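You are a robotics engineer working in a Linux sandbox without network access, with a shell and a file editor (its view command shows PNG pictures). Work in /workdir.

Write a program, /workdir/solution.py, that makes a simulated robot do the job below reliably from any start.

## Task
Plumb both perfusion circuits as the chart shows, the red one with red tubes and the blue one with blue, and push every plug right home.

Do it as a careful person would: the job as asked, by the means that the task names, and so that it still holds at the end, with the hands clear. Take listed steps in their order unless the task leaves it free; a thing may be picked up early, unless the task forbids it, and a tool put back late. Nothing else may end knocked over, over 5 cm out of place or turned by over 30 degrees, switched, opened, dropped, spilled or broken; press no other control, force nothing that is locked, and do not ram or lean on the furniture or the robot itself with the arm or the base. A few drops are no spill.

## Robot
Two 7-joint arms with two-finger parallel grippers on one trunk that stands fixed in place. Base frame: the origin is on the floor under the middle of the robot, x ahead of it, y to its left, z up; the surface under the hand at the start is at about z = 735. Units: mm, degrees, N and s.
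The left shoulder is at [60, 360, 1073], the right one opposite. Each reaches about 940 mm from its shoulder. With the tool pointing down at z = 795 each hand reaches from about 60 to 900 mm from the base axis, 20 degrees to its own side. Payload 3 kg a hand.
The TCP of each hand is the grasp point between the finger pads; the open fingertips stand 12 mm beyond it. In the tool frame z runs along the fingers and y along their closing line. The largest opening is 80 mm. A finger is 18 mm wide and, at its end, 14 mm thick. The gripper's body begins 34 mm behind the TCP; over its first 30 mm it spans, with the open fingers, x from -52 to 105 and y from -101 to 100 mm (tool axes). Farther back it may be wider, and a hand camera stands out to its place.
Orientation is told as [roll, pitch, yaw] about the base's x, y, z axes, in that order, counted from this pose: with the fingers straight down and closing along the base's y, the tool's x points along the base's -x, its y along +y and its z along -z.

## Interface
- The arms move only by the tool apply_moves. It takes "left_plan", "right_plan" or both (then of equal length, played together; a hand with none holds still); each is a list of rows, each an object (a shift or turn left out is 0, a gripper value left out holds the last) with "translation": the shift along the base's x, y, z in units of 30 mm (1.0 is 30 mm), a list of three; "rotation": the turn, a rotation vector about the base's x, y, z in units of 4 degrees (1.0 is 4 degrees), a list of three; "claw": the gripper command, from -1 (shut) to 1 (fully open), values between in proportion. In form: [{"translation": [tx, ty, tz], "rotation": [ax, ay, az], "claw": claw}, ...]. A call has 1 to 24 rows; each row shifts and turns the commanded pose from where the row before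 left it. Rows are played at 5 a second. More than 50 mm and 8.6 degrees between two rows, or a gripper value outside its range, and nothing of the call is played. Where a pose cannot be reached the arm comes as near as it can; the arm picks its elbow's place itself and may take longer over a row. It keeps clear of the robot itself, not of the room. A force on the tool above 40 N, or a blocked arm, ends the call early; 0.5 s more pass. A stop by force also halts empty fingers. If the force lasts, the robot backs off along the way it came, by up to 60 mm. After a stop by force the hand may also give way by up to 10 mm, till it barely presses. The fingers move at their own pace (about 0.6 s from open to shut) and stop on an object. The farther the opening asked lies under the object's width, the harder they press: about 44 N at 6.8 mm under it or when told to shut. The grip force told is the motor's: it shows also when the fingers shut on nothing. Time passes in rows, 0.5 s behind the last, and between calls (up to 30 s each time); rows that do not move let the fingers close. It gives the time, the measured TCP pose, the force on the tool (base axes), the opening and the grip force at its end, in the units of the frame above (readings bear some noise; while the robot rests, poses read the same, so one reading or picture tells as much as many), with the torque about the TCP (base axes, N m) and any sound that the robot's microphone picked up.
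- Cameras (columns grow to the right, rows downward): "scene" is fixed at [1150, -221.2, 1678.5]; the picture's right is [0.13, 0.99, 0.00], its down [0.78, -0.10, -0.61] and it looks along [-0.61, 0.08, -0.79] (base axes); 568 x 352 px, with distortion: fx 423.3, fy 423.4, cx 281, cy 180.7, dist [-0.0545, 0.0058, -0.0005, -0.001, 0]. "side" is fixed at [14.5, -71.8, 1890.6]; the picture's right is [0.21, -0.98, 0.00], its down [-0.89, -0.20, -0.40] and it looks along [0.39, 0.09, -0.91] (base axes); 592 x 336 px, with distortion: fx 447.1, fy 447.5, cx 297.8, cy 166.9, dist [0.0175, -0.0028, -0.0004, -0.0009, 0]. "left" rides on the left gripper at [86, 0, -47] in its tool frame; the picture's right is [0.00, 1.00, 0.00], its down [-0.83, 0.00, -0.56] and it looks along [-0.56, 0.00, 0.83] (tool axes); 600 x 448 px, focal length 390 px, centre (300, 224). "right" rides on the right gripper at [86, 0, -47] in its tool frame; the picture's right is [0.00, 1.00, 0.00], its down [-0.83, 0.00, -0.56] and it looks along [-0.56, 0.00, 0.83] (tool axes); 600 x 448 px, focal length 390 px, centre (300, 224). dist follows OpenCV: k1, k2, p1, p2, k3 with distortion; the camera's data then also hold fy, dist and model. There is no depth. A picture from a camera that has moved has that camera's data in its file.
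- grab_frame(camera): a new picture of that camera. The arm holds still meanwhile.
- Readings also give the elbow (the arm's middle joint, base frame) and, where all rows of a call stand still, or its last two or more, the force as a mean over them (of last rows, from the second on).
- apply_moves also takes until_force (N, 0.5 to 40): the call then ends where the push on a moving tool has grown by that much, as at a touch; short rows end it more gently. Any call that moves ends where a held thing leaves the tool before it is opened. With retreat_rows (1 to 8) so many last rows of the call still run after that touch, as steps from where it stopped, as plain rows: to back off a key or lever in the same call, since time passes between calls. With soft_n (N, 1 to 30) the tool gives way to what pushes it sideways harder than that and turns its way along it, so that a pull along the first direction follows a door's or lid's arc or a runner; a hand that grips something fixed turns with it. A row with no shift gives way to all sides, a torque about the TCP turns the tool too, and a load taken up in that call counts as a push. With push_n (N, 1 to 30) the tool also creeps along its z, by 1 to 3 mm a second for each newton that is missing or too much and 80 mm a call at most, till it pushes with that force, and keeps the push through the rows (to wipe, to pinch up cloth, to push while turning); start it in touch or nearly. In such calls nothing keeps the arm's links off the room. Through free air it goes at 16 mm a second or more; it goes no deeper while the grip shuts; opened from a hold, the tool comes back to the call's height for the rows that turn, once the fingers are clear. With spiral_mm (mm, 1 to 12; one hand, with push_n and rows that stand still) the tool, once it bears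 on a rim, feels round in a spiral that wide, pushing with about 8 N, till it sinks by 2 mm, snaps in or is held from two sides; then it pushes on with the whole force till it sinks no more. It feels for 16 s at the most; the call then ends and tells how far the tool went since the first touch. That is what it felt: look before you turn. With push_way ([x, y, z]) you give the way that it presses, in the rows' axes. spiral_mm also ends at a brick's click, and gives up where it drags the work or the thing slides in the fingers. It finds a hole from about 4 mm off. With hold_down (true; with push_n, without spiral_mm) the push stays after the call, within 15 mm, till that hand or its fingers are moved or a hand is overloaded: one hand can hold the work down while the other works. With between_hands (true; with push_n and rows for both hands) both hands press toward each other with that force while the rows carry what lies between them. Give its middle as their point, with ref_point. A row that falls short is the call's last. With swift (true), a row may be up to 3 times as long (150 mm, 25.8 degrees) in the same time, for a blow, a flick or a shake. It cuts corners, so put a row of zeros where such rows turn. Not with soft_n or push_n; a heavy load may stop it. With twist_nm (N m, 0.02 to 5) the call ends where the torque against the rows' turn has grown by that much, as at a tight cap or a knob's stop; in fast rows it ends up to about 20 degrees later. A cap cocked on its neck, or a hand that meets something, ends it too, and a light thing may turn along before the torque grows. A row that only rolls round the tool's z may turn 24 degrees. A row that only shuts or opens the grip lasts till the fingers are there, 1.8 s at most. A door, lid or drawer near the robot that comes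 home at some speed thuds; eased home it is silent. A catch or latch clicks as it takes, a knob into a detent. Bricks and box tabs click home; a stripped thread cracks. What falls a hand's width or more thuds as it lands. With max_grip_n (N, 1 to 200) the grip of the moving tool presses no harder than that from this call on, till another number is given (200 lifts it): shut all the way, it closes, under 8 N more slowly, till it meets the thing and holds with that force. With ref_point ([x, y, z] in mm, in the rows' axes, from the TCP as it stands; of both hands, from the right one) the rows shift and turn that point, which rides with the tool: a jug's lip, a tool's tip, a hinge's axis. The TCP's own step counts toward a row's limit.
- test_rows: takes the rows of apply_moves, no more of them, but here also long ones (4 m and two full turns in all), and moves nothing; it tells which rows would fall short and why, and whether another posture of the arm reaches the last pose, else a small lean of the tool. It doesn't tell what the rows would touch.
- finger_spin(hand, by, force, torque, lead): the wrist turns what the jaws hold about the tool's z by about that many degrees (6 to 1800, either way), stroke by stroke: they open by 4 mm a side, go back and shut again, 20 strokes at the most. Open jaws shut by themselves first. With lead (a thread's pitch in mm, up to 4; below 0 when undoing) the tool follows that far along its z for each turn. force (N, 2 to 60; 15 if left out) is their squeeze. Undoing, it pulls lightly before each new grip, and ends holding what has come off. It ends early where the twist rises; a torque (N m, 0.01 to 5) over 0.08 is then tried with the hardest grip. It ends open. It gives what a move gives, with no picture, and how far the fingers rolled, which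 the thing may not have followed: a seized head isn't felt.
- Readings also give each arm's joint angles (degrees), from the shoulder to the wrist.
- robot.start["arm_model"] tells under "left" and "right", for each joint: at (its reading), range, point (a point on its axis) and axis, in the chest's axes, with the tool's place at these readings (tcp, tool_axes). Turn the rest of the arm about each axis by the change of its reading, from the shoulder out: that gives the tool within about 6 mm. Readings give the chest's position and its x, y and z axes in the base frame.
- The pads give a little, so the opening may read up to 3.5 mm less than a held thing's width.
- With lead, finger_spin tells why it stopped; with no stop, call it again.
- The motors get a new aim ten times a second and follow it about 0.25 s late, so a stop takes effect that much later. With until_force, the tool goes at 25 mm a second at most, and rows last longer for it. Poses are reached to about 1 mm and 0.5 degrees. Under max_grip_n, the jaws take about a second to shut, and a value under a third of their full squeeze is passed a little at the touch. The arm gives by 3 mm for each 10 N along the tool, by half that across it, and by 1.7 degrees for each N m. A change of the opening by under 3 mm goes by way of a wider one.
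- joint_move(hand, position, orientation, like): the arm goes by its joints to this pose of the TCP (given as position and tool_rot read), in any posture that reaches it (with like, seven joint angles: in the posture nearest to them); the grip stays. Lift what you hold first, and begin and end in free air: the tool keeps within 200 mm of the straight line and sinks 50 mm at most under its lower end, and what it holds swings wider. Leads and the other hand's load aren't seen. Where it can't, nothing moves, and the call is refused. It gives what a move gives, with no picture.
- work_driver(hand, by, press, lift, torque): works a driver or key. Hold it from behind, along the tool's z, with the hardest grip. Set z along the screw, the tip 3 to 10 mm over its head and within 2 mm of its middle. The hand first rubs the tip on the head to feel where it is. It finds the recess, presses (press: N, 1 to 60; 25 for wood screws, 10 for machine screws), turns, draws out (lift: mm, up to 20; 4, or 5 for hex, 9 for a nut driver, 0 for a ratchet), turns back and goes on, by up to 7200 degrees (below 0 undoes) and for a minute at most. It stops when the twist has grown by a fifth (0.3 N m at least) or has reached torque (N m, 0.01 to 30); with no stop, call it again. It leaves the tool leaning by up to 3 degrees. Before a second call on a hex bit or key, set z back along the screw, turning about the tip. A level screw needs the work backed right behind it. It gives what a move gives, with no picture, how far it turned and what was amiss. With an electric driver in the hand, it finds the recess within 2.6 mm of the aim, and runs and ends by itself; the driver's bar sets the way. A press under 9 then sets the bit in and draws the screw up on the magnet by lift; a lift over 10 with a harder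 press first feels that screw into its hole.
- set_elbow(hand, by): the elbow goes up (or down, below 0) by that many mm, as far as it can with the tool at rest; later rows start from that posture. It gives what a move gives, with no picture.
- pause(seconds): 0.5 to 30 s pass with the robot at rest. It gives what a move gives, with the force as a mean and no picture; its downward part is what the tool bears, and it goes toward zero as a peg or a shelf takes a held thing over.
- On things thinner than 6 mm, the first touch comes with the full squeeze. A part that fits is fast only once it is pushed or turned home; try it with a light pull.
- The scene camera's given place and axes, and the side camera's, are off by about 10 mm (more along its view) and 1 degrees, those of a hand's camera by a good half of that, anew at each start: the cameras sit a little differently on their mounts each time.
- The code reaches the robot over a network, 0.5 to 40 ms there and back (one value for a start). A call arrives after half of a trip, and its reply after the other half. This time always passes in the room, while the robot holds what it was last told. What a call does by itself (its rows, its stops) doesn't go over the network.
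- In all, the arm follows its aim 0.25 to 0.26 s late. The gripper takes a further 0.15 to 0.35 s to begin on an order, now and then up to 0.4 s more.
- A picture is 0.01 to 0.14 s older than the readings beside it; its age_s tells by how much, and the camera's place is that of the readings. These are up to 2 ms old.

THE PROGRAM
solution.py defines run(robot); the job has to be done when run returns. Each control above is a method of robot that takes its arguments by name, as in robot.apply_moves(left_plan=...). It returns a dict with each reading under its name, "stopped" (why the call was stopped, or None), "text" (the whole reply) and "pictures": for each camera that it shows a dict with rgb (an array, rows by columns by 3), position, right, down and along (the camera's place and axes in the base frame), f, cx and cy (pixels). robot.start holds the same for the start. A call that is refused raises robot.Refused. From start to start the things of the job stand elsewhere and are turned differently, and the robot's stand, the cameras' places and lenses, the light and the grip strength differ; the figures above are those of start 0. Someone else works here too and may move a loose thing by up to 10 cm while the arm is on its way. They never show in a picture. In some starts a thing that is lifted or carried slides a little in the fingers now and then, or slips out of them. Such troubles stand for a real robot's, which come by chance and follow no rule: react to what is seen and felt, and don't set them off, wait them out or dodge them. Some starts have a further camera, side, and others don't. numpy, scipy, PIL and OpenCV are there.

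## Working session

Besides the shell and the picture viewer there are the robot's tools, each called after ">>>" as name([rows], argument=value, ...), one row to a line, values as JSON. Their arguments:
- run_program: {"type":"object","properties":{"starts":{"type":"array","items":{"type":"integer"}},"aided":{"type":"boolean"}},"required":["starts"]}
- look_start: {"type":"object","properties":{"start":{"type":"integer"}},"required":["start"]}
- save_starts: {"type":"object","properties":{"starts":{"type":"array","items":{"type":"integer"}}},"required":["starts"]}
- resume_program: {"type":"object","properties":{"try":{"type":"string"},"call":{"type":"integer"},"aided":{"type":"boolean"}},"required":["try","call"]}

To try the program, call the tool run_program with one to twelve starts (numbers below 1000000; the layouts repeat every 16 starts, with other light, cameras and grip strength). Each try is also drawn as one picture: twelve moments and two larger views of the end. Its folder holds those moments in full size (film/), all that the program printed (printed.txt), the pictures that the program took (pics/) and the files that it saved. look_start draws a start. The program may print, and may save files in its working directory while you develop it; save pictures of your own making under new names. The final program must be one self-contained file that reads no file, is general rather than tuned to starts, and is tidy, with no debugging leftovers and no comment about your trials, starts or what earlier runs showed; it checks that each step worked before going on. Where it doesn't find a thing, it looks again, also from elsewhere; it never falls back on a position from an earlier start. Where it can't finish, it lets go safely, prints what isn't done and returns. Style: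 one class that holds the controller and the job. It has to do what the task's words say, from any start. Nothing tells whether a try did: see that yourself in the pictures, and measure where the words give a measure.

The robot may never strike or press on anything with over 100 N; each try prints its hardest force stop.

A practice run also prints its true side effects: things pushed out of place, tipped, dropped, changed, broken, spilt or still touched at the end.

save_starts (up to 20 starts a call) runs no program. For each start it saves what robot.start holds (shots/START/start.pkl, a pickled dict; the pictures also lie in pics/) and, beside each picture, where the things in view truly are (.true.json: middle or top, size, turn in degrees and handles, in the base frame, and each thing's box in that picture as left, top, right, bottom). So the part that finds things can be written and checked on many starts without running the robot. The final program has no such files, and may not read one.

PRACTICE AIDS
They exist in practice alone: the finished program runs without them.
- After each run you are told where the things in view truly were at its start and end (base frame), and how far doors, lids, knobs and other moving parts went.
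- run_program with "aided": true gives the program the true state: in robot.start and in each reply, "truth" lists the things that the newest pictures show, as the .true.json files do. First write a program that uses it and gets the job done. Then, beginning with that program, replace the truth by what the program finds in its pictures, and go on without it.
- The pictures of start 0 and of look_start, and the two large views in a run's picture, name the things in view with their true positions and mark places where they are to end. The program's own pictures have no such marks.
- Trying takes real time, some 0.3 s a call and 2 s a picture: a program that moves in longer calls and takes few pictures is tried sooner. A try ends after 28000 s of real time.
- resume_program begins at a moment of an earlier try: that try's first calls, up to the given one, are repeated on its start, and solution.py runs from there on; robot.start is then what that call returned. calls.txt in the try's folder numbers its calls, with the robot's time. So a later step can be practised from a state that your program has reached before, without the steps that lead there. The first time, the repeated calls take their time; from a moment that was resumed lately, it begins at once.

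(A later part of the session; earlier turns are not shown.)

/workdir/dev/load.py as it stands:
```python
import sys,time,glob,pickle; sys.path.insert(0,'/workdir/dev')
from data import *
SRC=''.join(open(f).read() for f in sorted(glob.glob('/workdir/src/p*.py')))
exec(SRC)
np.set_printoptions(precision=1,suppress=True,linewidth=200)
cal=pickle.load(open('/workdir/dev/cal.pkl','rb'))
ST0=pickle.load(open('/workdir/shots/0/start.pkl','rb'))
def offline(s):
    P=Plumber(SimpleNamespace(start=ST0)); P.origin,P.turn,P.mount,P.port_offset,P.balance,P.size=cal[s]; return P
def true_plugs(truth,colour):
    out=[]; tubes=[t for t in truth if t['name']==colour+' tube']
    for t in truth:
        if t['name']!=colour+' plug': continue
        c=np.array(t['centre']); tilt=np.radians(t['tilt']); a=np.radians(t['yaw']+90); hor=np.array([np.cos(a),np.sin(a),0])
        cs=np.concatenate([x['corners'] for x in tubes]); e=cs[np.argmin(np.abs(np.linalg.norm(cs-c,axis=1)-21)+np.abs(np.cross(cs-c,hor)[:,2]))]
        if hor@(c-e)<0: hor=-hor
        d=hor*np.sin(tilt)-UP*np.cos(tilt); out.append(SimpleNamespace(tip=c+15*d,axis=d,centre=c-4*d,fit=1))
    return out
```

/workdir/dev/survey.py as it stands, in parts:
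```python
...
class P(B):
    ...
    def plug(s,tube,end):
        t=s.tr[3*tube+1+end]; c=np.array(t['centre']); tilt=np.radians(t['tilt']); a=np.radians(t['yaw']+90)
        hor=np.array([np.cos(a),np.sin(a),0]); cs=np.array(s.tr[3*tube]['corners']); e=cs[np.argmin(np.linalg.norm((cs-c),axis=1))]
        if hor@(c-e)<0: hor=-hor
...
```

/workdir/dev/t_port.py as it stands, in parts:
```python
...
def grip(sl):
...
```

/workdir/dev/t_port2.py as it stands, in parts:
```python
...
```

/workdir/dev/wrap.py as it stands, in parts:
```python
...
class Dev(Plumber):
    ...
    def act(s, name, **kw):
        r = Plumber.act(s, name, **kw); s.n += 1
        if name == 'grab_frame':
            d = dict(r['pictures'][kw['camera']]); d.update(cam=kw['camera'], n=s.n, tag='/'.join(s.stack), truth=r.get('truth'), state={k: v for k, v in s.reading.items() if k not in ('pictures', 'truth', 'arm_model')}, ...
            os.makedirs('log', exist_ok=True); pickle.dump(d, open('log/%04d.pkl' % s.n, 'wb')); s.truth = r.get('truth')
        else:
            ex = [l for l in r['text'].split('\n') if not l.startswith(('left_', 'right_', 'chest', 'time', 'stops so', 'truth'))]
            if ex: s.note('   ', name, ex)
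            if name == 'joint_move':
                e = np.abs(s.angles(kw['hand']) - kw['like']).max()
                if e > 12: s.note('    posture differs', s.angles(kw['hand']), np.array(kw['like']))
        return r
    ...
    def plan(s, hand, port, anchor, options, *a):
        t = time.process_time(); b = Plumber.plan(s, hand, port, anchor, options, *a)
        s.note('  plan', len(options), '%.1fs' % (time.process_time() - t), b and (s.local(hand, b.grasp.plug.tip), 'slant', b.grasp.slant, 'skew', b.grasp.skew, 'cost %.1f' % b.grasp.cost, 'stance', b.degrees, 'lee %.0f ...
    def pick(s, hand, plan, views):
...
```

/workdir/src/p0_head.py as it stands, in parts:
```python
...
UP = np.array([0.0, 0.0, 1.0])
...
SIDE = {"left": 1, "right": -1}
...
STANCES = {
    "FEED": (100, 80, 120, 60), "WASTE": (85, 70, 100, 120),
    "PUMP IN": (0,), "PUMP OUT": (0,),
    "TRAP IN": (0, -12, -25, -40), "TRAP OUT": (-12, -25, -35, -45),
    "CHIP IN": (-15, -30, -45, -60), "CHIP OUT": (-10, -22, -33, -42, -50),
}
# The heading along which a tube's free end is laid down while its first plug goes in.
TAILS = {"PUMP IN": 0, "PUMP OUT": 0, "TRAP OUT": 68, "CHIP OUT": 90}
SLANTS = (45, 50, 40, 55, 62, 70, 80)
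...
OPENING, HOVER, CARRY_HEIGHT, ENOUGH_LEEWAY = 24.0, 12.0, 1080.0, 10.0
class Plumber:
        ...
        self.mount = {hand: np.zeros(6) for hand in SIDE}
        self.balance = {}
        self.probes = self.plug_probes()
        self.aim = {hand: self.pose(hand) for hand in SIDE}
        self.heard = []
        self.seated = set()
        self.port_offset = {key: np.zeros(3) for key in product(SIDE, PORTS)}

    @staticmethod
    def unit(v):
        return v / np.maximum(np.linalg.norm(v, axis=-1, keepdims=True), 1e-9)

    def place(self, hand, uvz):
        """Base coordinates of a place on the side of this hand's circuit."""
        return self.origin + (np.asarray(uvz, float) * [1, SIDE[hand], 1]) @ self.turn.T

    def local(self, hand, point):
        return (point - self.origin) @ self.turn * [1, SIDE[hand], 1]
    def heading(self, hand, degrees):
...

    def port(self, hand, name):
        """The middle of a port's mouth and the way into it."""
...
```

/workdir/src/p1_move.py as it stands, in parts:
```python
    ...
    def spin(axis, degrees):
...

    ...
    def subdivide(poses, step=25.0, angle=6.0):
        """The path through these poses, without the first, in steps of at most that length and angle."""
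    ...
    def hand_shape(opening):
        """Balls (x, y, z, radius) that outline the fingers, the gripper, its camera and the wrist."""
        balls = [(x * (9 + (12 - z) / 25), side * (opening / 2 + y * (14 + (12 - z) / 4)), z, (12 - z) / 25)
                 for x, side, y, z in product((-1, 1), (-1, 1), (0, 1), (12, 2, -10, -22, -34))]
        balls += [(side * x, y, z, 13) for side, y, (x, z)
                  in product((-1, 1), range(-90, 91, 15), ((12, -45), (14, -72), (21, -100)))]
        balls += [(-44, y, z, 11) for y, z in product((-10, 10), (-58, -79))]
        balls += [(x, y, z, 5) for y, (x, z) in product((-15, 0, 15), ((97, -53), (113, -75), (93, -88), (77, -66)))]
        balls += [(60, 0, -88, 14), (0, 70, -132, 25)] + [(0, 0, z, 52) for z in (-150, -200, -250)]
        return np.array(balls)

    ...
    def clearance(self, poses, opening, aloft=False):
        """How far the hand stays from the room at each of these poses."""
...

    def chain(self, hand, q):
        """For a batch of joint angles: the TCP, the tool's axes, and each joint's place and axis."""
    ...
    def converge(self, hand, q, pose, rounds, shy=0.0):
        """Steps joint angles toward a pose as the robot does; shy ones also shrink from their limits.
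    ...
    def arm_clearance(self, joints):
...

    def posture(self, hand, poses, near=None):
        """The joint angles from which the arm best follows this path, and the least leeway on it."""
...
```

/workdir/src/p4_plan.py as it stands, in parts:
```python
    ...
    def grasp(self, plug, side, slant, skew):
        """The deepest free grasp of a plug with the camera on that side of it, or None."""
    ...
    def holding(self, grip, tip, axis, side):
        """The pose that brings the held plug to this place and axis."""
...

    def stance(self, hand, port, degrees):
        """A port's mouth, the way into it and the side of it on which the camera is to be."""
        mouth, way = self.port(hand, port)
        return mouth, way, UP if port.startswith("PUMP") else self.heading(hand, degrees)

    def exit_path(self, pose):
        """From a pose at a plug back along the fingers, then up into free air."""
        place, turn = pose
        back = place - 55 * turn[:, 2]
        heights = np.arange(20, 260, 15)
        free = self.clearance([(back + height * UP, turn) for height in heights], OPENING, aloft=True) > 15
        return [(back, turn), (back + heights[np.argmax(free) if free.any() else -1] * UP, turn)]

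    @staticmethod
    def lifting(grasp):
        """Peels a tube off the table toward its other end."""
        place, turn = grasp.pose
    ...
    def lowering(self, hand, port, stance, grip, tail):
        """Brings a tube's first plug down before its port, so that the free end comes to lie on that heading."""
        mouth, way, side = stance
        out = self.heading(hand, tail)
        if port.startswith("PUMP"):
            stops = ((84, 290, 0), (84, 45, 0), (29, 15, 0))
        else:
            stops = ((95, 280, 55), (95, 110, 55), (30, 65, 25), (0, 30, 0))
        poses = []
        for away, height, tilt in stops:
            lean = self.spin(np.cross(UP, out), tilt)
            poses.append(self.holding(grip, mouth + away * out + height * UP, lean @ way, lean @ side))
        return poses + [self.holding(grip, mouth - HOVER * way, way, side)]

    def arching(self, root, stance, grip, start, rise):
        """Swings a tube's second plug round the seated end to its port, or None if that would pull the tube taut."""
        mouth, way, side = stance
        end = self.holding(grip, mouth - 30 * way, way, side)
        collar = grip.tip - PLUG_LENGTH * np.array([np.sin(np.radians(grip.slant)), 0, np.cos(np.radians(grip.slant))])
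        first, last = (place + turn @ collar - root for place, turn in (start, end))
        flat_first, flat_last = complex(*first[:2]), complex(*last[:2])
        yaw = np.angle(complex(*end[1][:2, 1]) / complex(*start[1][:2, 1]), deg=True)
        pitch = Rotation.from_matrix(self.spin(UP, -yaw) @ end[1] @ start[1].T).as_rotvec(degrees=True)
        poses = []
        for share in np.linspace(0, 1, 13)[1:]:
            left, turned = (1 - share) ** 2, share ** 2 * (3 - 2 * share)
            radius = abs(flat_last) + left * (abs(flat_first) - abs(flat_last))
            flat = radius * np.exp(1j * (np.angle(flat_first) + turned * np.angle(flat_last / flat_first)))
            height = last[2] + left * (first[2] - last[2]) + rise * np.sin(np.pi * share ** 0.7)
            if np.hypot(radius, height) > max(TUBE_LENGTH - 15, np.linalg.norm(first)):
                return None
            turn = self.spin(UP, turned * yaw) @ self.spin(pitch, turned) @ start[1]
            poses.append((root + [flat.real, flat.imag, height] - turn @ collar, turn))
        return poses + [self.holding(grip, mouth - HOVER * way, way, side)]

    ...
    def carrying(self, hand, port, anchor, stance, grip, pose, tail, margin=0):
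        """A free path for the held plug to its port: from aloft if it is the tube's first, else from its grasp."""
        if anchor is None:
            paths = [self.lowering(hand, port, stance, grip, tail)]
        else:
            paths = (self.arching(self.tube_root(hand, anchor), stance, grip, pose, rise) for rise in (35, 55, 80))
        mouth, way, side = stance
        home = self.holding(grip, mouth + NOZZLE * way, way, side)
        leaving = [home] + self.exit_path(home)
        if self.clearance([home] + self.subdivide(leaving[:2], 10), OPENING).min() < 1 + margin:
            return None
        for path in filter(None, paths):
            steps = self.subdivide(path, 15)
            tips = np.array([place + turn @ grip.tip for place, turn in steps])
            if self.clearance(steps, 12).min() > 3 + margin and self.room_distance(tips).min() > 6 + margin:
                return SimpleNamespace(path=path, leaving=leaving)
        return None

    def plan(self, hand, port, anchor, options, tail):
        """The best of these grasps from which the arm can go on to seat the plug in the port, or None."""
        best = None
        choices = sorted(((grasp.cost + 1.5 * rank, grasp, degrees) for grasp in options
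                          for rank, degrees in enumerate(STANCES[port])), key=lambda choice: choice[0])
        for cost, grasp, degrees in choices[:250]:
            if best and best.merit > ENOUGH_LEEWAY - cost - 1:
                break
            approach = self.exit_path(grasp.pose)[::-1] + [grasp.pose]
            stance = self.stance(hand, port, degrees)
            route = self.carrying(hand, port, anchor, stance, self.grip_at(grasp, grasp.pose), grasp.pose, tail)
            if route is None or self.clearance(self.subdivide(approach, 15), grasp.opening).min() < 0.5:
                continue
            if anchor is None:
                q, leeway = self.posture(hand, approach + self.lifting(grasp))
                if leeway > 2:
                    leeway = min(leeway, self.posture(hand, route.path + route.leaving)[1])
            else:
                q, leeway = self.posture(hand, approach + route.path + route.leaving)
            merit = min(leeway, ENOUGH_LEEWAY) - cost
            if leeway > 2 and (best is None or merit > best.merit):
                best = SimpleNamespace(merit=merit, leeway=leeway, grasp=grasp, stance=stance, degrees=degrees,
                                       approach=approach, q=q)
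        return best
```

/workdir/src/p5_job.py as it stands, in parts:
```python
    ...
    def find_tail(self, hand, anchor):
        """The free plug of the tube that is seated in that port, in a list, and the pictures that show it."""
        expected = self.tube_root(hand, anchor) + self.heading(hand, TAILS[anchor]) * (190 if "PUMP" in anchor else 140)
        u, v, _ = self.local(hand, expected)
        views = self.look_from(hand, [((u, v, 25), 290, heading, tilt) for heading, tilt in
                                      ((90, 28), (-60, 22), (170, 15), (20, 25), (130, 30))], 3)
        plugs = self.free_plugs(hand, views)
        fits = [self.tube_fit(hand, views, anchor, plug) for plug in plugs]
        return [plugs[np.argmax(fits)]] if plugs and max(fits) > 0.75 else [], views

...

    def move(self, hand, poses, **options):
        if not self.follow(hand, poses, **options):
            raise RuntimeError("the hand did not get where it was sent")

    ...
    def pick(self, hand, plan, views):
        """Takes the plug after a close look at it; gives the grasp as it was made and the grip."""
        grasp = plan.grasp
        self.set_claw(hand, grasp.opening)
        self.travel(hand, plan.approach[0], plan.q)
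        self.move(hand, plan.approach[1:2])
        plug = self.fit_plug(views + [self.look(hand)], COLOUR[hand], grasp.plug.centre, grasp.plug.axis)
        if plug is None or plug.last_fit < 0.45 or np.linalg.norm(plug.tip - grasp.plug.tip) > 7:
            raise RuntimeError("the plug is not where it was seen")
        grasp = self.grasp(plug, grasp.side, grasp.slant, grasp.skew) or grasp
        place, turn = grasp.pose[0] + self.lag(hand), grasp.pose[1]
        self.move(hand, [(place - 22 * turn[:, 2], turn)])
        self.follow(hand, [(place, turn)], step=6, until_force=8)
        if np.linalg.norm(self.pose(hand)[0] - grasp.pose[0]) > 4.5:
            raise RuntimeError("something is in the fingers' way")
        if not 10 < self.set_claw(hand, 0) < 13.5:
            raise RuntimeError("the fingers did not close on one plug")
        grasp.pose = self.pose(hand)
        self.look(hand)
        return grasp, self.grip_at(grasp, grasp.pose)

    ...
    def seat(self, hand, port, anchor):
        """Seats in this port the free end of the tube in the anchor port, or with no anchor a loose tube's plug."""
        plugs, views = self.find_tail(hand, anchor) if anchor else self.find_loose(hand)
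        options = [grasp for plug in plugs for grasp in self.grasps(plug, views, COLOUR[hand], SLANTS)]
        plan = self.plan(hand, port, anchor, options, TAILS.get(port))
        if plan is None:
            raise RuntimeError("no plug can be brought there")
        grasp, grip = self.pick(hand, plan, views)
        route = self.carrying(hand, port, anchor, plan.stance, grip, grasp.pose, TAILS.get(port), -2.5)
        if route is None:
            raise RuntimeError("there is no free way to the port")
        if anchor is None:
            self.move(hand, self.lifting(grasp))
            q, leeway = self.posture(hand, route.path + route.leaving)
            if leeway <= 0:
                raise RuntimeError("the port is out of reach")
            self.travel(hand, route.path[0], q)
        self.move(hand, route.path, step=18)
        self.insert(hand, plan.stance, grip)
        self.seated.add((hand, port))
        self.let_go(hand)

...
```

```bash
cd /workdir; for s in 32 33 35; do cat runs/012_start$s/dev.txt; done
```

```text
[1 t2]     apply_moves ["left joints allow a turn about the tool's z of: [230.0, -100.0]"]
[3 t5]     apply_moves ["right joints allow a turn about the tool's z of: [110.0, -220.0]"]
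[25 t40] cal True 8 [526.2 -99.8 735.1] 1.0040594422008102
[32 t54]   plugs 3 [-120  357    7]0.89 [-213  306    7]0.86 [ 83 392   7]0.84 [-73 257   6]0.84 [169 363   7]0.84 [ 38 275  10]0.70
[32 t54]   plan 41 0.5s (array([-120.4,  356.5,    7. ]), 'slant', 45, 'skew', 0, 'cost 0.2', 'stance', 0, 'lee 39', array([ 12.,  26.,   1., 119.,   4.,  78.,   4.]))
[33 t65]     apply_moves ["left joints allow a turn about the tool's z of: [130.0, -190.0]"]
[35 t69]     apply_moves ["left joints allow a turn about the tool's z of: [260.0, -150.0]"]
[37 t71]     apply_moves ["left joints allow a turn about the tool's z of: [260.0, -150.0]"]
[38 t72]     apply_moves ["left joints allow a turn about the tool's z of: [260.0, -150.0]"]
[39 t73]     apply_moves ["left joints allow a turn about the tool's z of: [260.0, -150.0]"]
[40 t73]   picked [-120.1  356.4    6.8] fit 0.88 0.96 w 11.5 F [0.2, -1.0, 0.0] [13.3 -0.  23.2] 44.9 true(along,side) 0.6 -0.6
[41 t78]     apply_moves ["left joints allow a turn about the tool's z of: [220.0, -110.0]"]
[41 t78] 11.700562673637961
[44 t82] pitch45 az 64 r 121 z 196 top 366.0 [-64. -78.  65. 122.  66. 103. 100.]
[45 t85]     apply_moves ["left joints allow a turn about the tool's z of: [360.0, -20.0]"]
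[46 t85] vert az 68 r 115 z 162 top 310.0 [-77. -85.  81.  95.  41. 117. 106.]
[47 t88]     apply_moves ["left joints allow a turn about the tool's z of: [340.0, -40.0]"]
[48 t88] yaw-70 az 95 r 96 z 147 top 309.0 [-55. -82.  84. 118.  37.  81.  79.]
[49 t90]     apply_moves ["left joints allow a turn about the tool's z of: [320.0, -40.0]"]
[50 t90] yaw-30 az 135 r 89 z 142 top 308.0 [-40. -76.  86. 140.  48.  45.  45.]
[52 t96] wait az 143 r 89 z 141 top 308.0 [-40. -76.  86. 140.  48.  45.  45.]
[53 t97]     apply_moves ["left joints allow a turn about the tool's z of: [330.0, -80.0]"]
[54 t97] tilt 10 az 141 r 90 z 138 top 307.0 [-37. -74.  87. 145.  56.  38.  46.]
[55 t99]     apply_moves ["left joints allow a turn about the tool's z of: [340.0, -80.0]"]
[56 t99] tilt 20 az 136 r 90 z 134 top 304.0 [-35. -71.  88. 148.  66.  30.  44.]
[57 t100]     apply_moves ["left joints allow a turn about the tool's z of: [360.0, -80.0]"]
[58 t100] tilt 30 az 129 r 94 z 128 top 299.0 [-34. -65.  91. 150.  80.  20.  38.]
[60 t106] wait az 125 r 94 z 127 top 299.0 [-34. -65.  91. 150.  80.  20.  38.]
[61 t110]     apply_moves ["left joints allow a turn about the tool's z of: [350.0, -20.0]"]
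[62 t110] back az 76 r 92 z 99 top 286.0 [-56. -61.  78. 130.  60.  80. 105.]
[63 t112]     apply_moves ["left joints allow a turn about the tool's z of: [350.0, -20.0]"]
[64 t112] (95, 100, 68, 45, -112) az 66 r 128 z 66 top 188.0 [-60. -64.  91. 134.  71.  72. 102.]
[65 t115]     apply_moves ["left joints allow a turn about the tool's z of: [360.0, -30.0]"]
[66 t115] (70, 70, 68, 30, -85) az 67 r 140 z 27 top 168.0 [-56. -76.  97. 128.  64.  62.  95.]
[67 t117]     apply_moves ["left joints allow a turn about the tool's z of: [360.0, -50.0]"]
[68 t117] (35, 50, 68, 20, -50) az 76 r 157 z 25 top 153.0 [-51. -82. 105. 129.  66.  42.  73.]
[69 t120]     apply_moves ["left joints allow a turn about the tool's z of: [340.0, -70.0]"]
[70 t120] (0, 30, 68, 0, -25) az 77 r 152 z 29 top 139.0 [-54. -84. 108. 123.  60.  36.  51.]
[72 t125] wait az 77 r 152 z 29 top 139.0 [-54. -84. 108. 123.  60.  36.  51.]
[1 t2]     apply_moves ["left joints allow a turn about the tool's z of: [220.0, -90.0]"]
[3 t5]     apply_moves ["right joints allow a turn about the tool's z of: [160.0, -280.0]"]
[25 t40] cal False 8 [626.  -49.8 735.2] 0.9989056695598331
[39 t76] cal True 14 [626.  -49.9 735.2] 0.9992864116523724
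[46 t90]   plugs 3 [-129  302    6]0.89 [-161  340    6]0.87 [-88 237   6]0.87 [128 302   6]0.86 [237 349   7]0.81 [160 264   6]0.80 [-48 286  10]0.79 [179 357   7]0.67
[46 t90]   plan 40 0.4s (array([-160.8,  340.1,    6.4]), 'slant', 45, 'skew', 0, 'cost 0.2', 'stance', 0, 'lee 34', array([  8.,  33.,   1., 105.,   1.,  87.,   2.]))
[47 t103]     apply_moves ["left joints allow a turn about the tool's z of: [130.0, -210.0]"]
[49 t107]     apply_moves ["left joints allow a turn about the tool's z of: [250.0, -150.0]"]
[51 t109]     apply_moves ["left joints allow a turn about the tool's z of: [250.0, -150.0]"]
[52 t110]     apply_moves ["left joints allow a turn about the tool's z of: [250.0, -150.0]"]
[53 t112]     apply_moves ["left joints allow a turn about the tool's z of: [250.0, -150.0]"]
[54 t112]   picked [-160.8  340.     6.3] fit 0.90 0.98 w 11.9 F [0.6, 0.2, -0.1] [12.5  0.  24.9] 45.0 true(along,side) 0.0 0.5
[55 t116]     apply_moves ["left joints allow a turn about the tool's z of: [220.0, -120.0]"]
[55 t116] 13.446035891669155
[57 t121]     joint_move ['heard: thud, thud']
[58 t121] pitch45 az 71 r 140 z 202 top 367.0 [-79. -65.  74. 112.  61.  95.  97.]
[59 t123]     apply_moves ["left joints allow a turn about the tool's z of: [350.0, -20.0]"]
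[60 t123] vert az 68 r 110 z 157 top 309.0 [-92. -79.  88.  84.  36. 110. 106.]
[61 t126]     apply_moves ["left joints allow a turn about the tool's z of: [330.0, -50.0]"]
[62 t126] yaw-70 az 97 r 93 z 145 top 308.0 [-71. -82.  86. 112.  38.  75.  73.]
[63 t129]     apply_moves ["left joints allow a turn about the tool's z of: [320.0, -90.0]"]
[64 t129] yaw-30 az 135 r 88 z 141 top 308.0 [-58. -72.  90. 134.  53.  37.  34.]
[66 t134] wait az 143 r 88 z 140 top 308.0 [-58. -72.  90. 134.  53.  37.  34.]
[67 t136]     apply_moves ["left joints allow a turn about the tool's z of: [330.0, -90.0]"]
[68 t136] tilt 10 az 139 r 88 z 137 top 306.0 [-56. -67.  91. 138.  62.  29.  32.]
[69 t137]     apply_moves ["left joints allow a turn about the tool's z of: [340.0, -90.0]"]
[70 t137] tilt 20 az 133 r 89 z 133 top 304.0 [-56. -60.  93. 140.  73.  20.  26.]
[71 t139]     apply_moves ["left joints allow a turn about the tool's z of: [220.0, -100.0]"]
[72 t139] tilt 30 az 127 r 93 z 127 top 299.0 [-57. -52.  96. 140.  90.  11.  14.]
[74 t145] wait az 124 r 93 z 127 top 299.0 [-57. -52.  96. 140.  90.  11.  14.]
[75 t149]     apply_moves ["left joints allow a turn about the tool's z of: [340.0, -20.0]"]
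[76 t149] back az 71 r 93 z 99 top 287.0 [-76. -57.  85. 118.  59.  79.  99.]
[77 t151]     apply_moves ["left joints allow a turn about the tool's z of: [340.0, -20.0]"]
[78 t151] (95, 100, 68, 45, -112) az 65 r 132 z 63 top 189.0 [-80. -61.  97. 122.  67.  70.  96.]
[79 t154]     apply_moves ["left joints allow a turn about the tool's z of: [350.0, -30.0]"]
[80 t154] (70, 70, 68, 30, -85) az 68 r 149 z 29 top 169.0 [-74. -72. 100. 120.  62.  57.  88.]
[81 t156]     apply_moves ["left joints allow a turn about the tool's z of: [350.0, -60.0]"]
[82 t156] (35, 50, 68, 20, -50) az 77 r 157 z 25 top 153.0 [-68. -78. 107. 122.  67.  34.  63.]
[83 t158]     apply_moves ["left joints allow a turn about the tool's z of: [330.0, -80.0]"]
[84 t158] (0, 30, 68, 0, -25) az 78 r 160 z 33 top 138.0 [-71. -81. 111. 117.  61.  27.  42.]
[86 t164] wait az 78 r 160 z 33 top 138.0 [-71. -81. 111. 117.  60.  27.  42.]
[1 t2]     apply_moves ["left joints allow a turn about the tool's z of: [210.0, -120.0]"]
[3 t5]     apply_moves ["right joints allow a turn about the tool's z of: [100.0, -230.0]"]
[25 t39] cal True 8 [525.7  49.9 735.1] 0.9994483496988291
[32 t54]   plugs 3 [-92 483   6]0.76 [-47 396   6]0.73 [ 15 239   6]0.73 [-107  326    6]0.73 [281 361   7]0.72 [196 437   6]0.69 [243 359   7]0.67 [225 370  52]0.47 [232 369  48]0.44
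[32 t54]   plan 38 0.4s (array([-91.7, 482.7,   6.3]), 'slant', 45, 'skew', 0, 'cost 0.2', 'stance', 0, 'lee 28', array([-11.,  35.,  -3., 110., -15.,  78., -14.]))
[33 t63]     apply_moves ["left joints allow a turn about the tool's z of: [120.0, -210.0]"]
[35 t66]     apply_moves ["left joints allow a turn about the tool's z of: [220.0, -180.0]"]
[37 t68]     apply_moves ["left joints allow a turn about the tool's z of: [220.0, -180.0]"]
[38 t70]     apply_moves ["left joints allow a turn about the tool's z of: [220.0, -180.0]"]
[39 t71]     apply_moves ["left joints allow a turn about the tool's z of: [220.0, -180.0]"]
[40 t71]   picked [-92.2 482.2   6.2] fit 0.84 0.89 w 11.7 F [-0.4, 0.7, 0.2] [11.6  0.  26. ] 44.9 true(along,side) 1.1 0.6
[41 t75]     apply_moves ["left joints allow a turn about the tool's z of: [190.0, -140.0]"]
[41 t75] 14.635154735270504
[43 t79] pitch45 az 70 r 131 z 202 top 367.0 [-63. -66.  61. 135.  53.  92.  87.]
[44 t81]     apply_moves ["left joints allow a turn about the tool's z of: [350.0, -30.0]"]
[45 t81] vert az 70 r 121 z 169 top 311.0 [-72. -79.  83. 119.  32.  97.  97.]
[46 t84]     apply_moves ["left joints allow a turn about the tool's z of: [330.0, -60.0]"]
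[47 t84] yaw-70 az 94 r 98 z 150 top 309.0 [-51. -80.  82. 141.  37.  65.  68.]
[48 t86]     apply_moves ["left joints allow a turn about the tool's z of: [310.0, -100.0]"]
[49 t86] yaw-30 az 128 r 88 z 142 top 308.0 [-36. -65.  81. 160.  50.  27.  32.]
[51 t92] wait az 143 r 87 z 141 top 308.0 [-36. -65.  81. 160.  50.  27.  32.]
[52 t94]     apply_moves ["left joints allow a turn about the tool's z of: [320.0, -100.0]"]
[53 t94] tilt 10 az 141 r 88 z 139 top 308.0 [-33. -58.  79. 164.  58.  18.  29.]
[54 t95]     apply_moves ["left joints allow a turn about the tool's z of: [250.0, -100.0]"]
[55 t95] tilt 20 az 135 r 89 z 134 top 304.0 [-30. -46.  77. 165.  71.   5.  21.]
[56 t97]     apply_moves ["left joints allow a turn about the tool's z of: [260.0, -110.0]"]
[57 t97] tilt 30 az 128 r 92 z 128 top 299.0 [ -4. -19.  49. 168.  65. -22.  20.]
[59 t103] wait az 127 r 92 z 127 top 299.0 [ -4. -19.  50. 168.  65. -22.  20.]
[60 t107]     apply_moves ["left joints allow a turn about the tool's z of: [330.0, -30.0]"]
[61 t107] back az 77 r 91 z 99 top 286.0 [-57. -54.  69. 143.  52.  73.  91.]
[62 t110]     apply_moves ["left joints allow a turn about the tool's z of: [330.0, -30.0]"]
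[63 t110] (95, 100, 68, 45, -112) az 66 r 125 z 61 top 190.0 [-64. -51.  86. 147.  63.  60.  87.]
[64 t112]     apply_moves ["left joints allow a turn about the tool's z of: [360.0, -40.0]"]
[65 t112] (70, 70, 68, 30, -85) az 68 r 138 z 27 top 169.0 [-58. -61.  98. 147.  63.  45.  80.]
[66 t114]     apply_moves ["left joints allow a turn about the tool's z of: [360.0, -70.0]"]
[67 t114] (35, 50, 68, 20, -50) az 75 r 155 z 25 top 154.0 [-56. -63. 112. 148.  75.  18.  52.]
[68 t117]     apply_moves ["left joints allow a turn about the tool's z of: [350.0, -90.0]"]
[69 t117] (0, 30, 68, 0, -25) az 78 r 152 z 29 top 139.0 [-60. -66. 118. 142.  69.  10.  32.]
[71 t122] wait az 78 r 152 z 29 top 139.0 [-60. -66. 118. 143.  69.  10.  32.]
```

View /workdir/runs/012_start33/film.png

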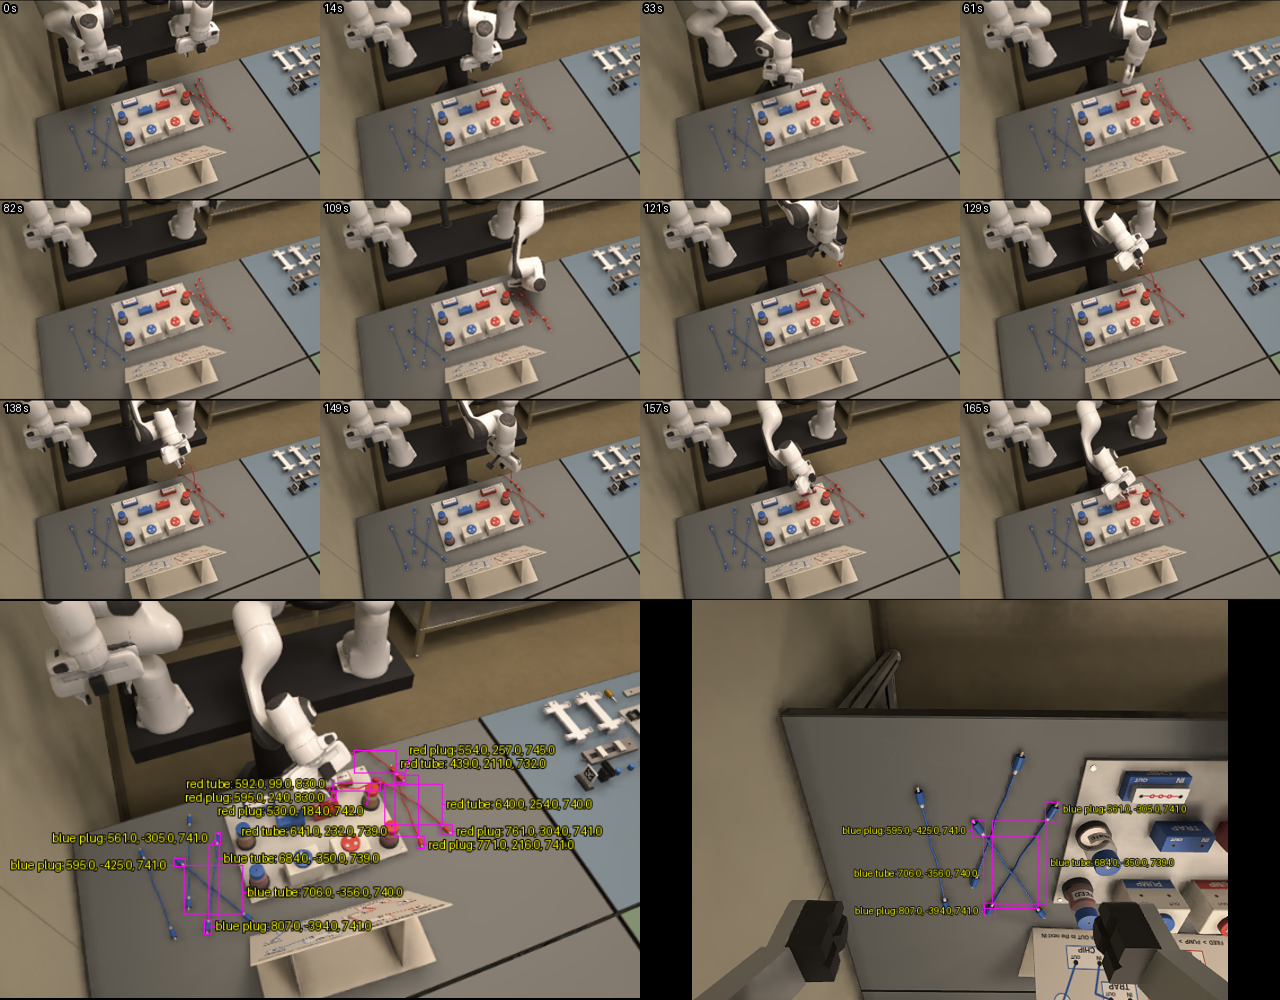

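```bash
cd /workdir && python3 - <<'EOF'
s=open('/workdir/src/p1_move.py').read()
s=s.replace('''        balls += [(side * x, y, z, 13) for side, y, (x, z)
                  in product((-1, 1), range(-90, 91, 15), ((12, -45), (14, -72), (21, -100)))]
''','''        balls += [(side * x, y, z, 13) for side, y in product((-1, 1), range(-90, 91, 15))
                  for x, z in ((12, -45), (12, -68), (21, -100) if abs(y) < 50 else (12, -90))]
''')
open('/workdir/src/p1_move.py','w').write(s)
s=open('/workdir/src/p4_plan.py').read()
a=s.index('    @staticmethod\n    def lifting'); b=s.index('    def arching')
s=s[:a]+'''    def lifting(self, grasp, pitch):
        """Peels a tube off the table, tipping the plug up so that whatever lies across the tube slides off."""
        place, turn = grasp.pose
        ahead = self.unit(grasp.plug.axis * [1, 1, 0])
        top = CARRY_HEIGHT - place[2]
        return [(place + share * top * UP - back * ahead, self.spin(np.cross(ahead, UP), tip * pitch) @ turn)
                for share, back, tip in ((0.12, 5, 0.1), (0.45, 55, 0.7), (0.8, 120, 1), (1, 130, 1))]

    def lowering(self, hand, port, stance, grip, tail):
        """Brings a tube's first plug down before its port, so that the free end comes to lie on that heading.

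        The tube trails behind the hand, which turns to its stance only once the table holds the free end.
        """
        mouth, way, side = stance
        out = self.heading(hand, tail)
        if port.startswith("PUMP"):
            yaw, stops = 0, ((84, 290, 0, 0), (84, 50, 0, 0), (45, 30, 0, 0), (22, 8, 0, 0))
        else:
            yaw = np.angle(complex(*-out[:2]) / complex(*side[:2]), deg=True)
            stops = ((95, 280, 45, 1), (95, 100, 45, 1), (70, 70, 30, 0.7), (35, 50, 20, 0.3), (0, 30, 0, 0))
        poses = []
        for away, height, tilt, share in stops:
            lean = self.spin(np.cross(UP, out), tilt) @ self.spin(UP, share * yaw)
            poses.append(self.holding(grip, mouth + away * out + height * UP, lean @ way, lean @ side))
        return poses + [self.holding(grip, mouth - HOVER * way, way, side)]

'''+s[b:]
s=s.replace('''        return mouth, way, UP if port.startswith("PUMP") else self.heading(hand, degrees)''','''        if port.startswith("PUMP"):
            return mouth, way, self.spin(way, SIDE[hand] * degrees) @ UP
        return mouth, way, self.heading(hand, degrees)''')
s=s.replace('''            if anchor is None:
                q, leeway = self.posture(hand, approach + self.lifting(grasp))
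                if leeway > 2:
                    leeway = min(leeway, self.posture(hand, route.path + route.leaving)[1])
            else:''','''            pitch = 0
            if anchor is None:
                for pitch in (45, 25, 0):
                    lift = self.lifting(grasp, pitch)
                    q, leeway = self.posture(hand, approach + lift)
                    if self.clearance(self.subdivide([grasp.pose] + lift, 15), 12).min() < 1:
                        leeway = -1
                    if leeway > 2:
                        leeway = min(leeway, self.posture(hand, route.path + route.leaving)[1])
                        break
                cost += (45 - pitch) / 5
            else:''')
s=s.replace("approach=approach, q=q)","approach=approach, pitch=pitch, q=q)")
open('/workdir/src/p4_plan.py','w').write(s)
s=open('/workdir/src/p5_job.py').read()
s=s.replace("self.move(hand, self.lifting(grasp))","self.move(hand, self.lifting(grasp, plan.pitch), step=15)")
open('/workdir/src/p5_job.py','w').write(s)
s=open('/workdir/src/p0_head.py').read()
s=s.replace('"PUMP IN": (0,), "PUMP OUT": (0,),','"PUMP IN": (8, 15, 0), "PUMP OUT": (0, -10, 10),').replace('"TRAP OUT": 68','"TRAP OUT": 60')
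open('/workdir/src/p0_head.py','w').write(s)
s=open('/workdir/dev/wrap.py').read()
s=s.replace("'stops so', 'truth'))]","'stops so', 'truth')) and 'joints allow' not in l]").replace("'stance', b.degrees,","'pitch', b.pitch, 'stance', b.degrees,")
open('/workdir/dev/wrap.py','w').write(s)
EOF
python3 dev/t_port2.py
```

```text
(476, -150) l  | PUMP IN :  x 43  x : 45 44  x | PUMP OUT : 43 40 43 : 40 28 44 | TRAP OUT : -1 -1  x  x : -1 -1  x  x | CHIP OUT : 21 21 21  x  x : 20 20 16  x  x
(476, -150) r  | PUMP IN :  x 10  x : 11 12  x | PUMP OUT : 11 -1 13 : 13 13 14 | TRAP OUT :  4  7  x  x : -1  4  x  x | CHIP OUT : -1 -1 -1  x  x :  x -1 -1  x  x
(476, -50) l  | PUMP IN :  x 31  x : 31 33  x | PUMP OUT : 34 32 37 : 32 25 38 | TRAP OUT :  4  6  x  x :  5  4  x  x | CHIP OUT :  9 13 13  x  x :  7 13 14  x  x
(476, -50) r  | PUMP IN :  x 19  x : 18 20  x | PUMP OUT : 21 19 23 : 21 18 25 | TRAP OUT : 14 12  x  x :  8 15  x  x | CHIP OUT : -1 -1  4  x  x : -1 -1  4  x  x
(526, 50) l  | PUMP IN :  x 26  x : 26 28  x | PUMP OUT : 28 22 30 : 28 17 31 | TRAP OUT : 10 18  x  x : 10 14  x  x | CHIP OUT :  1  3  9  x  x :  0  2  9  x  x
(526, 50) r  | PUMP IN :  x 37  x : 36 39  x | PUMP OUT : 37 31 42 : 30 21 43 | TRAP OUT :  4  5  x  x :  5  4  x  x | CHIP OUT : 12 18 18  x  x : 10 16 18  x  x
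(526, -100) l  | PUMP IN :  x 44  x : 40 44  x | PUMP OUT : 39 33 45 : 36 22 46 | TRAP OUT : -1  1  x  x :  0  0  x  x | CHIP OUT : 17 18 20  x  x : 17 21 22  x  x
(526, -100) r  | PUMP IN :  x 21  x : 21 23  x | PUMP OUT : 23 19 25 : 23 12 26 | TRAP OUT : 16 18  x  x :  2 16  x  x | CHIP OUT :  1 -1  4  x  x : -1  4  1  x  x
(626, -50) l  | PUMP IN :  x 42  x : 37 42  x | PUMP OUT : 32 29 41 : 31 18 43 | TRAP OUT :  2 10  x  x : -1  7  x  x | CHIP OUT : 18 23 28  x  x : 12 19 22  x  x
(626, -50) r  | PUMP IN :  x 39  x : 31 37  x | PUMP OUT : 30 20 38 : 21 20 34 | TRAP OUT : 20 17  x  x :  9 17  x  x | CHIP OUT : 18 11 17  x  x : -1 10 17  x  x
```

```bash
cd /workdir && python3 - <<'EOF'
s=open('/workdir/src/p4_plan.py').read()
s=s.replace('''        free = self.clearance([(back + height * UP, turn) for height in heights], OPENING, aloft=True) > 15
        return [(back, turn), (back + heights[np.argmax(free) if free.any() else -1] * UP, turn)]''','''        free = self.clearance([(back + height * UP, turn) for height in heights], OPENING, aloft=True)
        return [(back, turn), (back + heights[np.argmax(free > min(15, free.max() - 5))] * UP, turn)]''')
open('/workdir/src/p4_plan.py','w').write(s)
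EOF
cat > dev/t_port3.py <<'EOF'
exec(open('/workdir/dev/t_port.py').read().split("if __name__")[0])
for rig,h,port,az,seated in(((476,-150),'left','TRAP OUT',-25,'TRAP IN'),((526,-100),'left','TRAP OUT',-25,'TRAP IN'),((476,-150),'right','CHIP OUT',-33,'CHIP IN'),((526,-100),'right','CHIP OUT',-33,'CHIP IN')):
    P=offline(16); P.origin=np.array([*rig,735.]); P.seated={(h,seated)}
    r=P.carrying(h,port,None,P.stance(h,port,az),grip(45),None,TAILS[port]); path=r.path+r.leaving
    print(rig,h,port,P.posture(h,path)[1])
    for pose in path:
        seeds=[0,0,0,120,0,60,-45]+P.rng.normal(size=(200,7))*[45,25,45,15,35,25,90]
        q,l=P.converge(h,np.clip(seeds,*P.model[h]['range'].T),pose,50,shy=1); l[np.abs(q[:,4])>145]=-1; i=l.argmax(); J=P.chain(h,q[i:i+1])[2]
        print('   ',pose[0].round(),q[i].round(),l[i].round(),P.arm_clearance(J).round(),J[0,3].round())
EOF
python3 dev/t_port3.py
```

```text
(476, -150) left TRAP OUT -1
    [ 392.   17. 1091.] [ 120.  -35.  -65.  128.  -33.   72. -168.] 41.0 [125.] [ 200.  453. 1353.]
    [392.  17. 911.] [ -40.   52.   87.  136.  -63.   62. -152.] 38.0 [115.] [ 305.  460. 1264.]
    [403. -12. 882.] [ -18.   54.   80.  124.  -73.   84. -164.] 45.0 [128.] [ 338.  367. 1245.]
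    [418. -45. 861.] [-46. -74. 106. 127.  46.  42.  95.] 24.0 [170.] [ -98.   82. 1139.]
    [437. -80. 842.] [-56. -62. 116. 124.  18.  28.  83.] 36.0 [147.] [ -42.   73. 1190.]
    [437. -80. 824.] [-58. -64. 118. 123.  19.  27.  83.] 35.0 [131.] [ -40.   68. 1178.]
    [437. -80. 804.] [121.  65. -60. 122.  19.  26.  85.] 34.0 [113.] [ -35.   62. 1168.]
    [401. -96. 843.] [-51. -63. 115. 124.  20.  32.  84.] 35.0 [157.] [ -70.   82. 1184.]
    [401. -96. 968.] [-42. -57.  99. 125.  17.  42.  77.] 42.0 [135.] [ -90.  117. 1232.]
(526, -100) left TRAP OUT 3.4587462082634914
    [ 442.   67. 1091.] [ 117.  -40.  -68.  127.  -38.   75. -173.] 36.0 [113.] [ 209.  485. 1335.]
    [442.  67. 911.] [ -48.   52.   87.  135.  -63.   62. -160.] 39.0 [116.] [ 291.  493. 1263.]
    [453.  38. 882.] [ -28.   55.   80.  126.  -76.   83. -170.] 39.0 [129.] [ 334.  411. 1243.]
    [468.   5. 861.] [-54. -69. 109. 130.  46.  34.  89.] 30.0 [165.] [ -59.   68. 1160.]
    [487. -30. 842.] [-64. -60. 117. 127.  16.  20.  80.] 39.0 [145.] [  -4.   67. 1201.]
    [487. -30. 824.] [-65. -61. 119. 127.  17.  19.  80.] 38.0 [129.] [  -0.   61. 1190.]
    [487. -30. 804.] [-66. -64. 121. 126.  19.  18.  80.] 35.0 [111.] [   2.   55. 1176.]
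    [451. -46. 843.] [-57. -61. 115. 128.  20.  24.  79.] 38.0 [153.] [ -38.   73. 1193.]
    [451. -46. 968.] [-46. -55.  99. 130.  16.  34.  73.] 44.0 [127.] [ -64.  112. 1245.]
(476, -150) right CHIP OUT -1
    [ 359. -403. 1083.] [ 111.   71. -134.  154.   43.   90.   40.] 20.0 [53.] [  14.  -77. 1230.]
    [ 359. -403.  903.] [ 109.   71. -102.  166.   74.   74.   33.] 8.0 [52.] [  42.  -57. 1194.]
    [ 357. -372.  875.] [ 78.   5. -59. 155. 141. -21. -47.] 12.0 [68.] [ 142. -308. 1385.]
    [ 354. -334.  855.] [-62. -32. 106. 163. 141.  -0. -37.] 11.0 [50.] [  42. -156. 1327.]
    [ 352. -291.  834.] [-56. -53. 126. 159. 138.  -3. -28.] 15.0 [91.] [ -40.  -89. 1227.]
    [ 352. -291.  816.] [-57. -57. 130. 158. 138.  -0. -23.] 16.0 [90.] [ -47.  -79. 1202.]
    [ 352. -291.  796.] [-57. -62. 134. 157. 138.   3. -19.] 17.0 [73.] [ -55.  -71. 1174.]
    [ 319. -270.  835.] [-53. -47. 130. 159. 138. -10. -23.] 15.0 [90.] [ -49. -108. 1251.]
    [ 319. -270.  945.] [ 10. -81.  92. 174.  59.  47.  52.] -1.0 [27.] [-262. -332. 1121.]
(526, -100) right CHIP OUT 2.464581196851128
    [ 409. -353. 1083.] [-70. -70.  54. 147.  49.  92.  46.] 27.0 [76.] [  27.  -73. 1225.]
    [ 409. -353.  903.] [-71. -69.  82. 158.  74.  73.  41.] 16.0 [91.] [  45.  -59. 1198.]
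    [ 407. -322.  875.] [-56. -69.  94. 163.  84.  51.  40.] 11.0 [75.] [ -37.  -68. 1183.]
    [ 404. -284.  855.] [-78. -30. 120. 151. 136.  -8. -34.] 23.0 [82.] [  89. -158. 1328.]
    [ 402. -241.  834.] [110.  49. -51. 147. 133. -11. -32.] 22.0 [118.] [  25.  -82. 1241.]
    [ 402. -241.  816.] [111.  53. -48. 149. 122.  -8. -16.] 25.0 [92.] [  14.  -72. 1220.]
    [ 402. -241.  796.] [110.  57. -46. 146. 129.  -6. -20.] 27.0 [74.] [  12.  -61. 1196.]
    [ 369. -220.  835.] [-67. -45. 132. 147. 137. -16. -32.] 17.0 [118.] [  11.  -93. 1256.]
    [ 369. -220.  945.] [-50. -30. 106. 147. 144. -29. -57.] 4.0 [76.] [   8. -174. 1337.]
```

```bash
cd /workdir && python3 - <<'EOF'
s=open('/workdir/src/p4_plan.py').read()
a=s.index('    def exit_path'); b=s.index('    def lifting')
s=s[:a]+'''    def exit_path(self, pose):
        """From a pose at a plug back along the fingers, then up into free air with the tool more upright."""
        place, turn = pose
        back = place - 55 * turn[:, 2]
        upright = self.spin(np.cross(turn[:, 2], -UP), 35) @ turn
        heights = np.arange(45, 260, 15)
        free = self.clearance([(back + height * UP, upright) for height in heights], OPENING, aloft=True)
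        return [(back, turn), (back + 25 * UP, turn),
                (back + heights[np.argmax(free > min(15, free.max() - 5))] * UP, upright)]

'''+s[b:]
s=s.replace('''        choices = sorted(((grasp.cost + 1.5 * rank, grasp, degrees) for grasp in options
                          for rank, degrees in enumerate(STANCES[port])), key=lambda choice: choice[0])
        for cost, grasp, degrees in choices[:250]:''','''        ways = list(product(enumerate(STANCES[port]), enumerate([None] if anchor else TAILS[port])))
        choices = sorted(((grasp.cost + 1.5 * (i + j), grasp, degrees, tail) for grasp in options
                          for (i, degrees), (j, tail) in ways), key=lambda choice: choice[0])
        for cost, grasp, degrees, tail in choices[:250]:''')
s=s.replace("def plan(self, hand, port, anchor, options, tail):","def plan(self, hand, port, anchor, options):").replace("approach=approach, pitch=pitch,","tail=tail, approach=approach, pitch=pitch,")
s=s.replace("self.subdivide(leaving[:2], 10)","self.subdivide(leaving, 10)")
open('/workdir/src/p4_plan.py','w').write(s)
s=open('/workdir/src/p5_job.py').read()
s=s.replace("options, TAILS.get(port))","options)").replace("grasp.pose, TAILS.get(port), -2.5)","grasp.pose, plan.tail, -2.5)").replace("TAILS[anchor])","TAILS[anchor][1])").replace("plan.approach[1:2]","plan.approach[1:-1]")
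open('/workdir/src/p5_job.py','w').write(s)
s=open('/workdir/src/p0_head.py').read()
s=s.replace('{"PUMP IN": 0, "PUMP OUT": 0, "TRAP OUT": 60, "CHIP OUT": 90}','{"PUMP IN": (0, 0), "PUMP OUT": (0, 0), "TRAP OUT": (60, 68, 76), "CHIP OUT": (95, 105, 85, 115)}').replace('(8, 15, 0)','(15, 8)').replace('(0, -10, 10)','(0, 10)')
open('/workdir/src/p0_head.py','w').write(s)
s=open('/workdir/dev/wrap.py').read()
s=s.replace("'stance', b.degrees,","'stance', b.degrees, 'tail', b.tail,")
open('/workdir/dev/wrap.py','w').write(s)
EOF
cat > dev/t_port2.py <<'EOF'
exec(open('/workdir/dev/t_port.py').read().split("if __name__")[0])
for rig in((476,-150),(476,-50),(526,50),(526,-150),(576,0),(626,-100)):
    for h in SIDE:
        P=offline(16); P.origin=np.array([*rig,735.]); line=''
        for port,seated in(('TRAP OUT',['TRAP IN']),('CHIP OUT',['CHIP IN'])):
            P.seated={(h,p) for p in seated}; line+=' | '+port
            for tail in TAILS[port]:
                line+=' :'
                for az in STANCES[port][:4]:
                    r=P.carrying(h,port,None,P.stance(h,port,az),grip(45),None,tail)
                    line+='  x' if r is None else '%3d'%P.posture(h,r.path+r.leaving)[1]
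        print(rig,h[0],line,flush=True)
EOF
python3 dev/t_port2.py
```

```text
(476, -150) l  | TRAP OUT : -1 -1  x  x :  6 -1  x  x : 12 10  x  x | CHIP OUT : 18 19 20  x : 18 20 22  x : 21 18 18  x : 18 19 21  x
(476, -150) r  | TRAP OUT :  8 10  x  x :  8 10  x  x :  5 11  x  x | CHIP OUT : -1 -1 -1  x : -1 -1 -1  x : -1 -1 -1  x : -1 -1 -1  x
(476, -50) l  | TRAP OUT :  7  8  x  x : 13  8  x  x : 19 20  x  x | CHIP OUT :  9 13 12  x : 11 14 16  x : 11 12 12  x : 11 14 17  x
(476, -50) r  | TRAP OUT :  9 16  x  x : 17 18  x  x : 17 18  x  x | CHIP OUT : -1  2  5  x : -1  1  4  x : -1  2  3  x : -1  1  5  x
(526, 50) l  | TRAP OUT : 18 15  x  x : 20 21  x  x : 13 19  x  x | CHIP OUT :  5  8 11  x :  5  7 10  x :  5  8 11  x :  5  7 10  x
(526, 50) r  | TRAP OUT :  6  5  x  x : 14 10  x  x : 18 18  x  x | CHIP OUT : 12 18 21  x : 15 19 17  x : 12 18 17  x : 15 19 19  x
(526, -150) l  | TRAP OUT : -1 -1  x  x :  2  3  x  x : 11 11  x  x | CHIP OUT : 20 18 22  x : 23 21 21  x : 19 18 18  x : 22 19 27  x
(526, -150) r  | TRAP OUT : 11 17  x  x : 12 11  x  x : 11 16  x  x | CHIP OUT : -1 -1  2  x : -1 -1  1  x : -1 -1  1  x : -1 -1 -1  x
(576, 0) l  | TRAP OUT : 13 13  x  x : 19 20  x  x : 19 18  x  x | CHIP OUT : 12 16 20  x :  4 17 18  x : 11 19 18  x : 16 19 17  x
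(576, 0) r  | TRAP OUT : 12 13  x  x : 21 20  x  x : 19 18  x  x | CHIP OUT :  9 16 20  x :  4 17 18  x : 11 19 18  x : 16 19 18  x
(626, -100) l  | TRAP OUT :  6  5  x  x :  3 -1  x  x : 18 14  x  x | CHIP OUT : 22 26 31  x : 22 33 25  x : 19 21 18  x : 22 33 19  x
(626, -100) r  | TRAP OUT : 17 17  x  x :  9 20  x  x : 20 23  x  x | CHIP OUT : 17  4 20  x : -1  4 16  x : 16  5 15  x : 16  3 15  x
```

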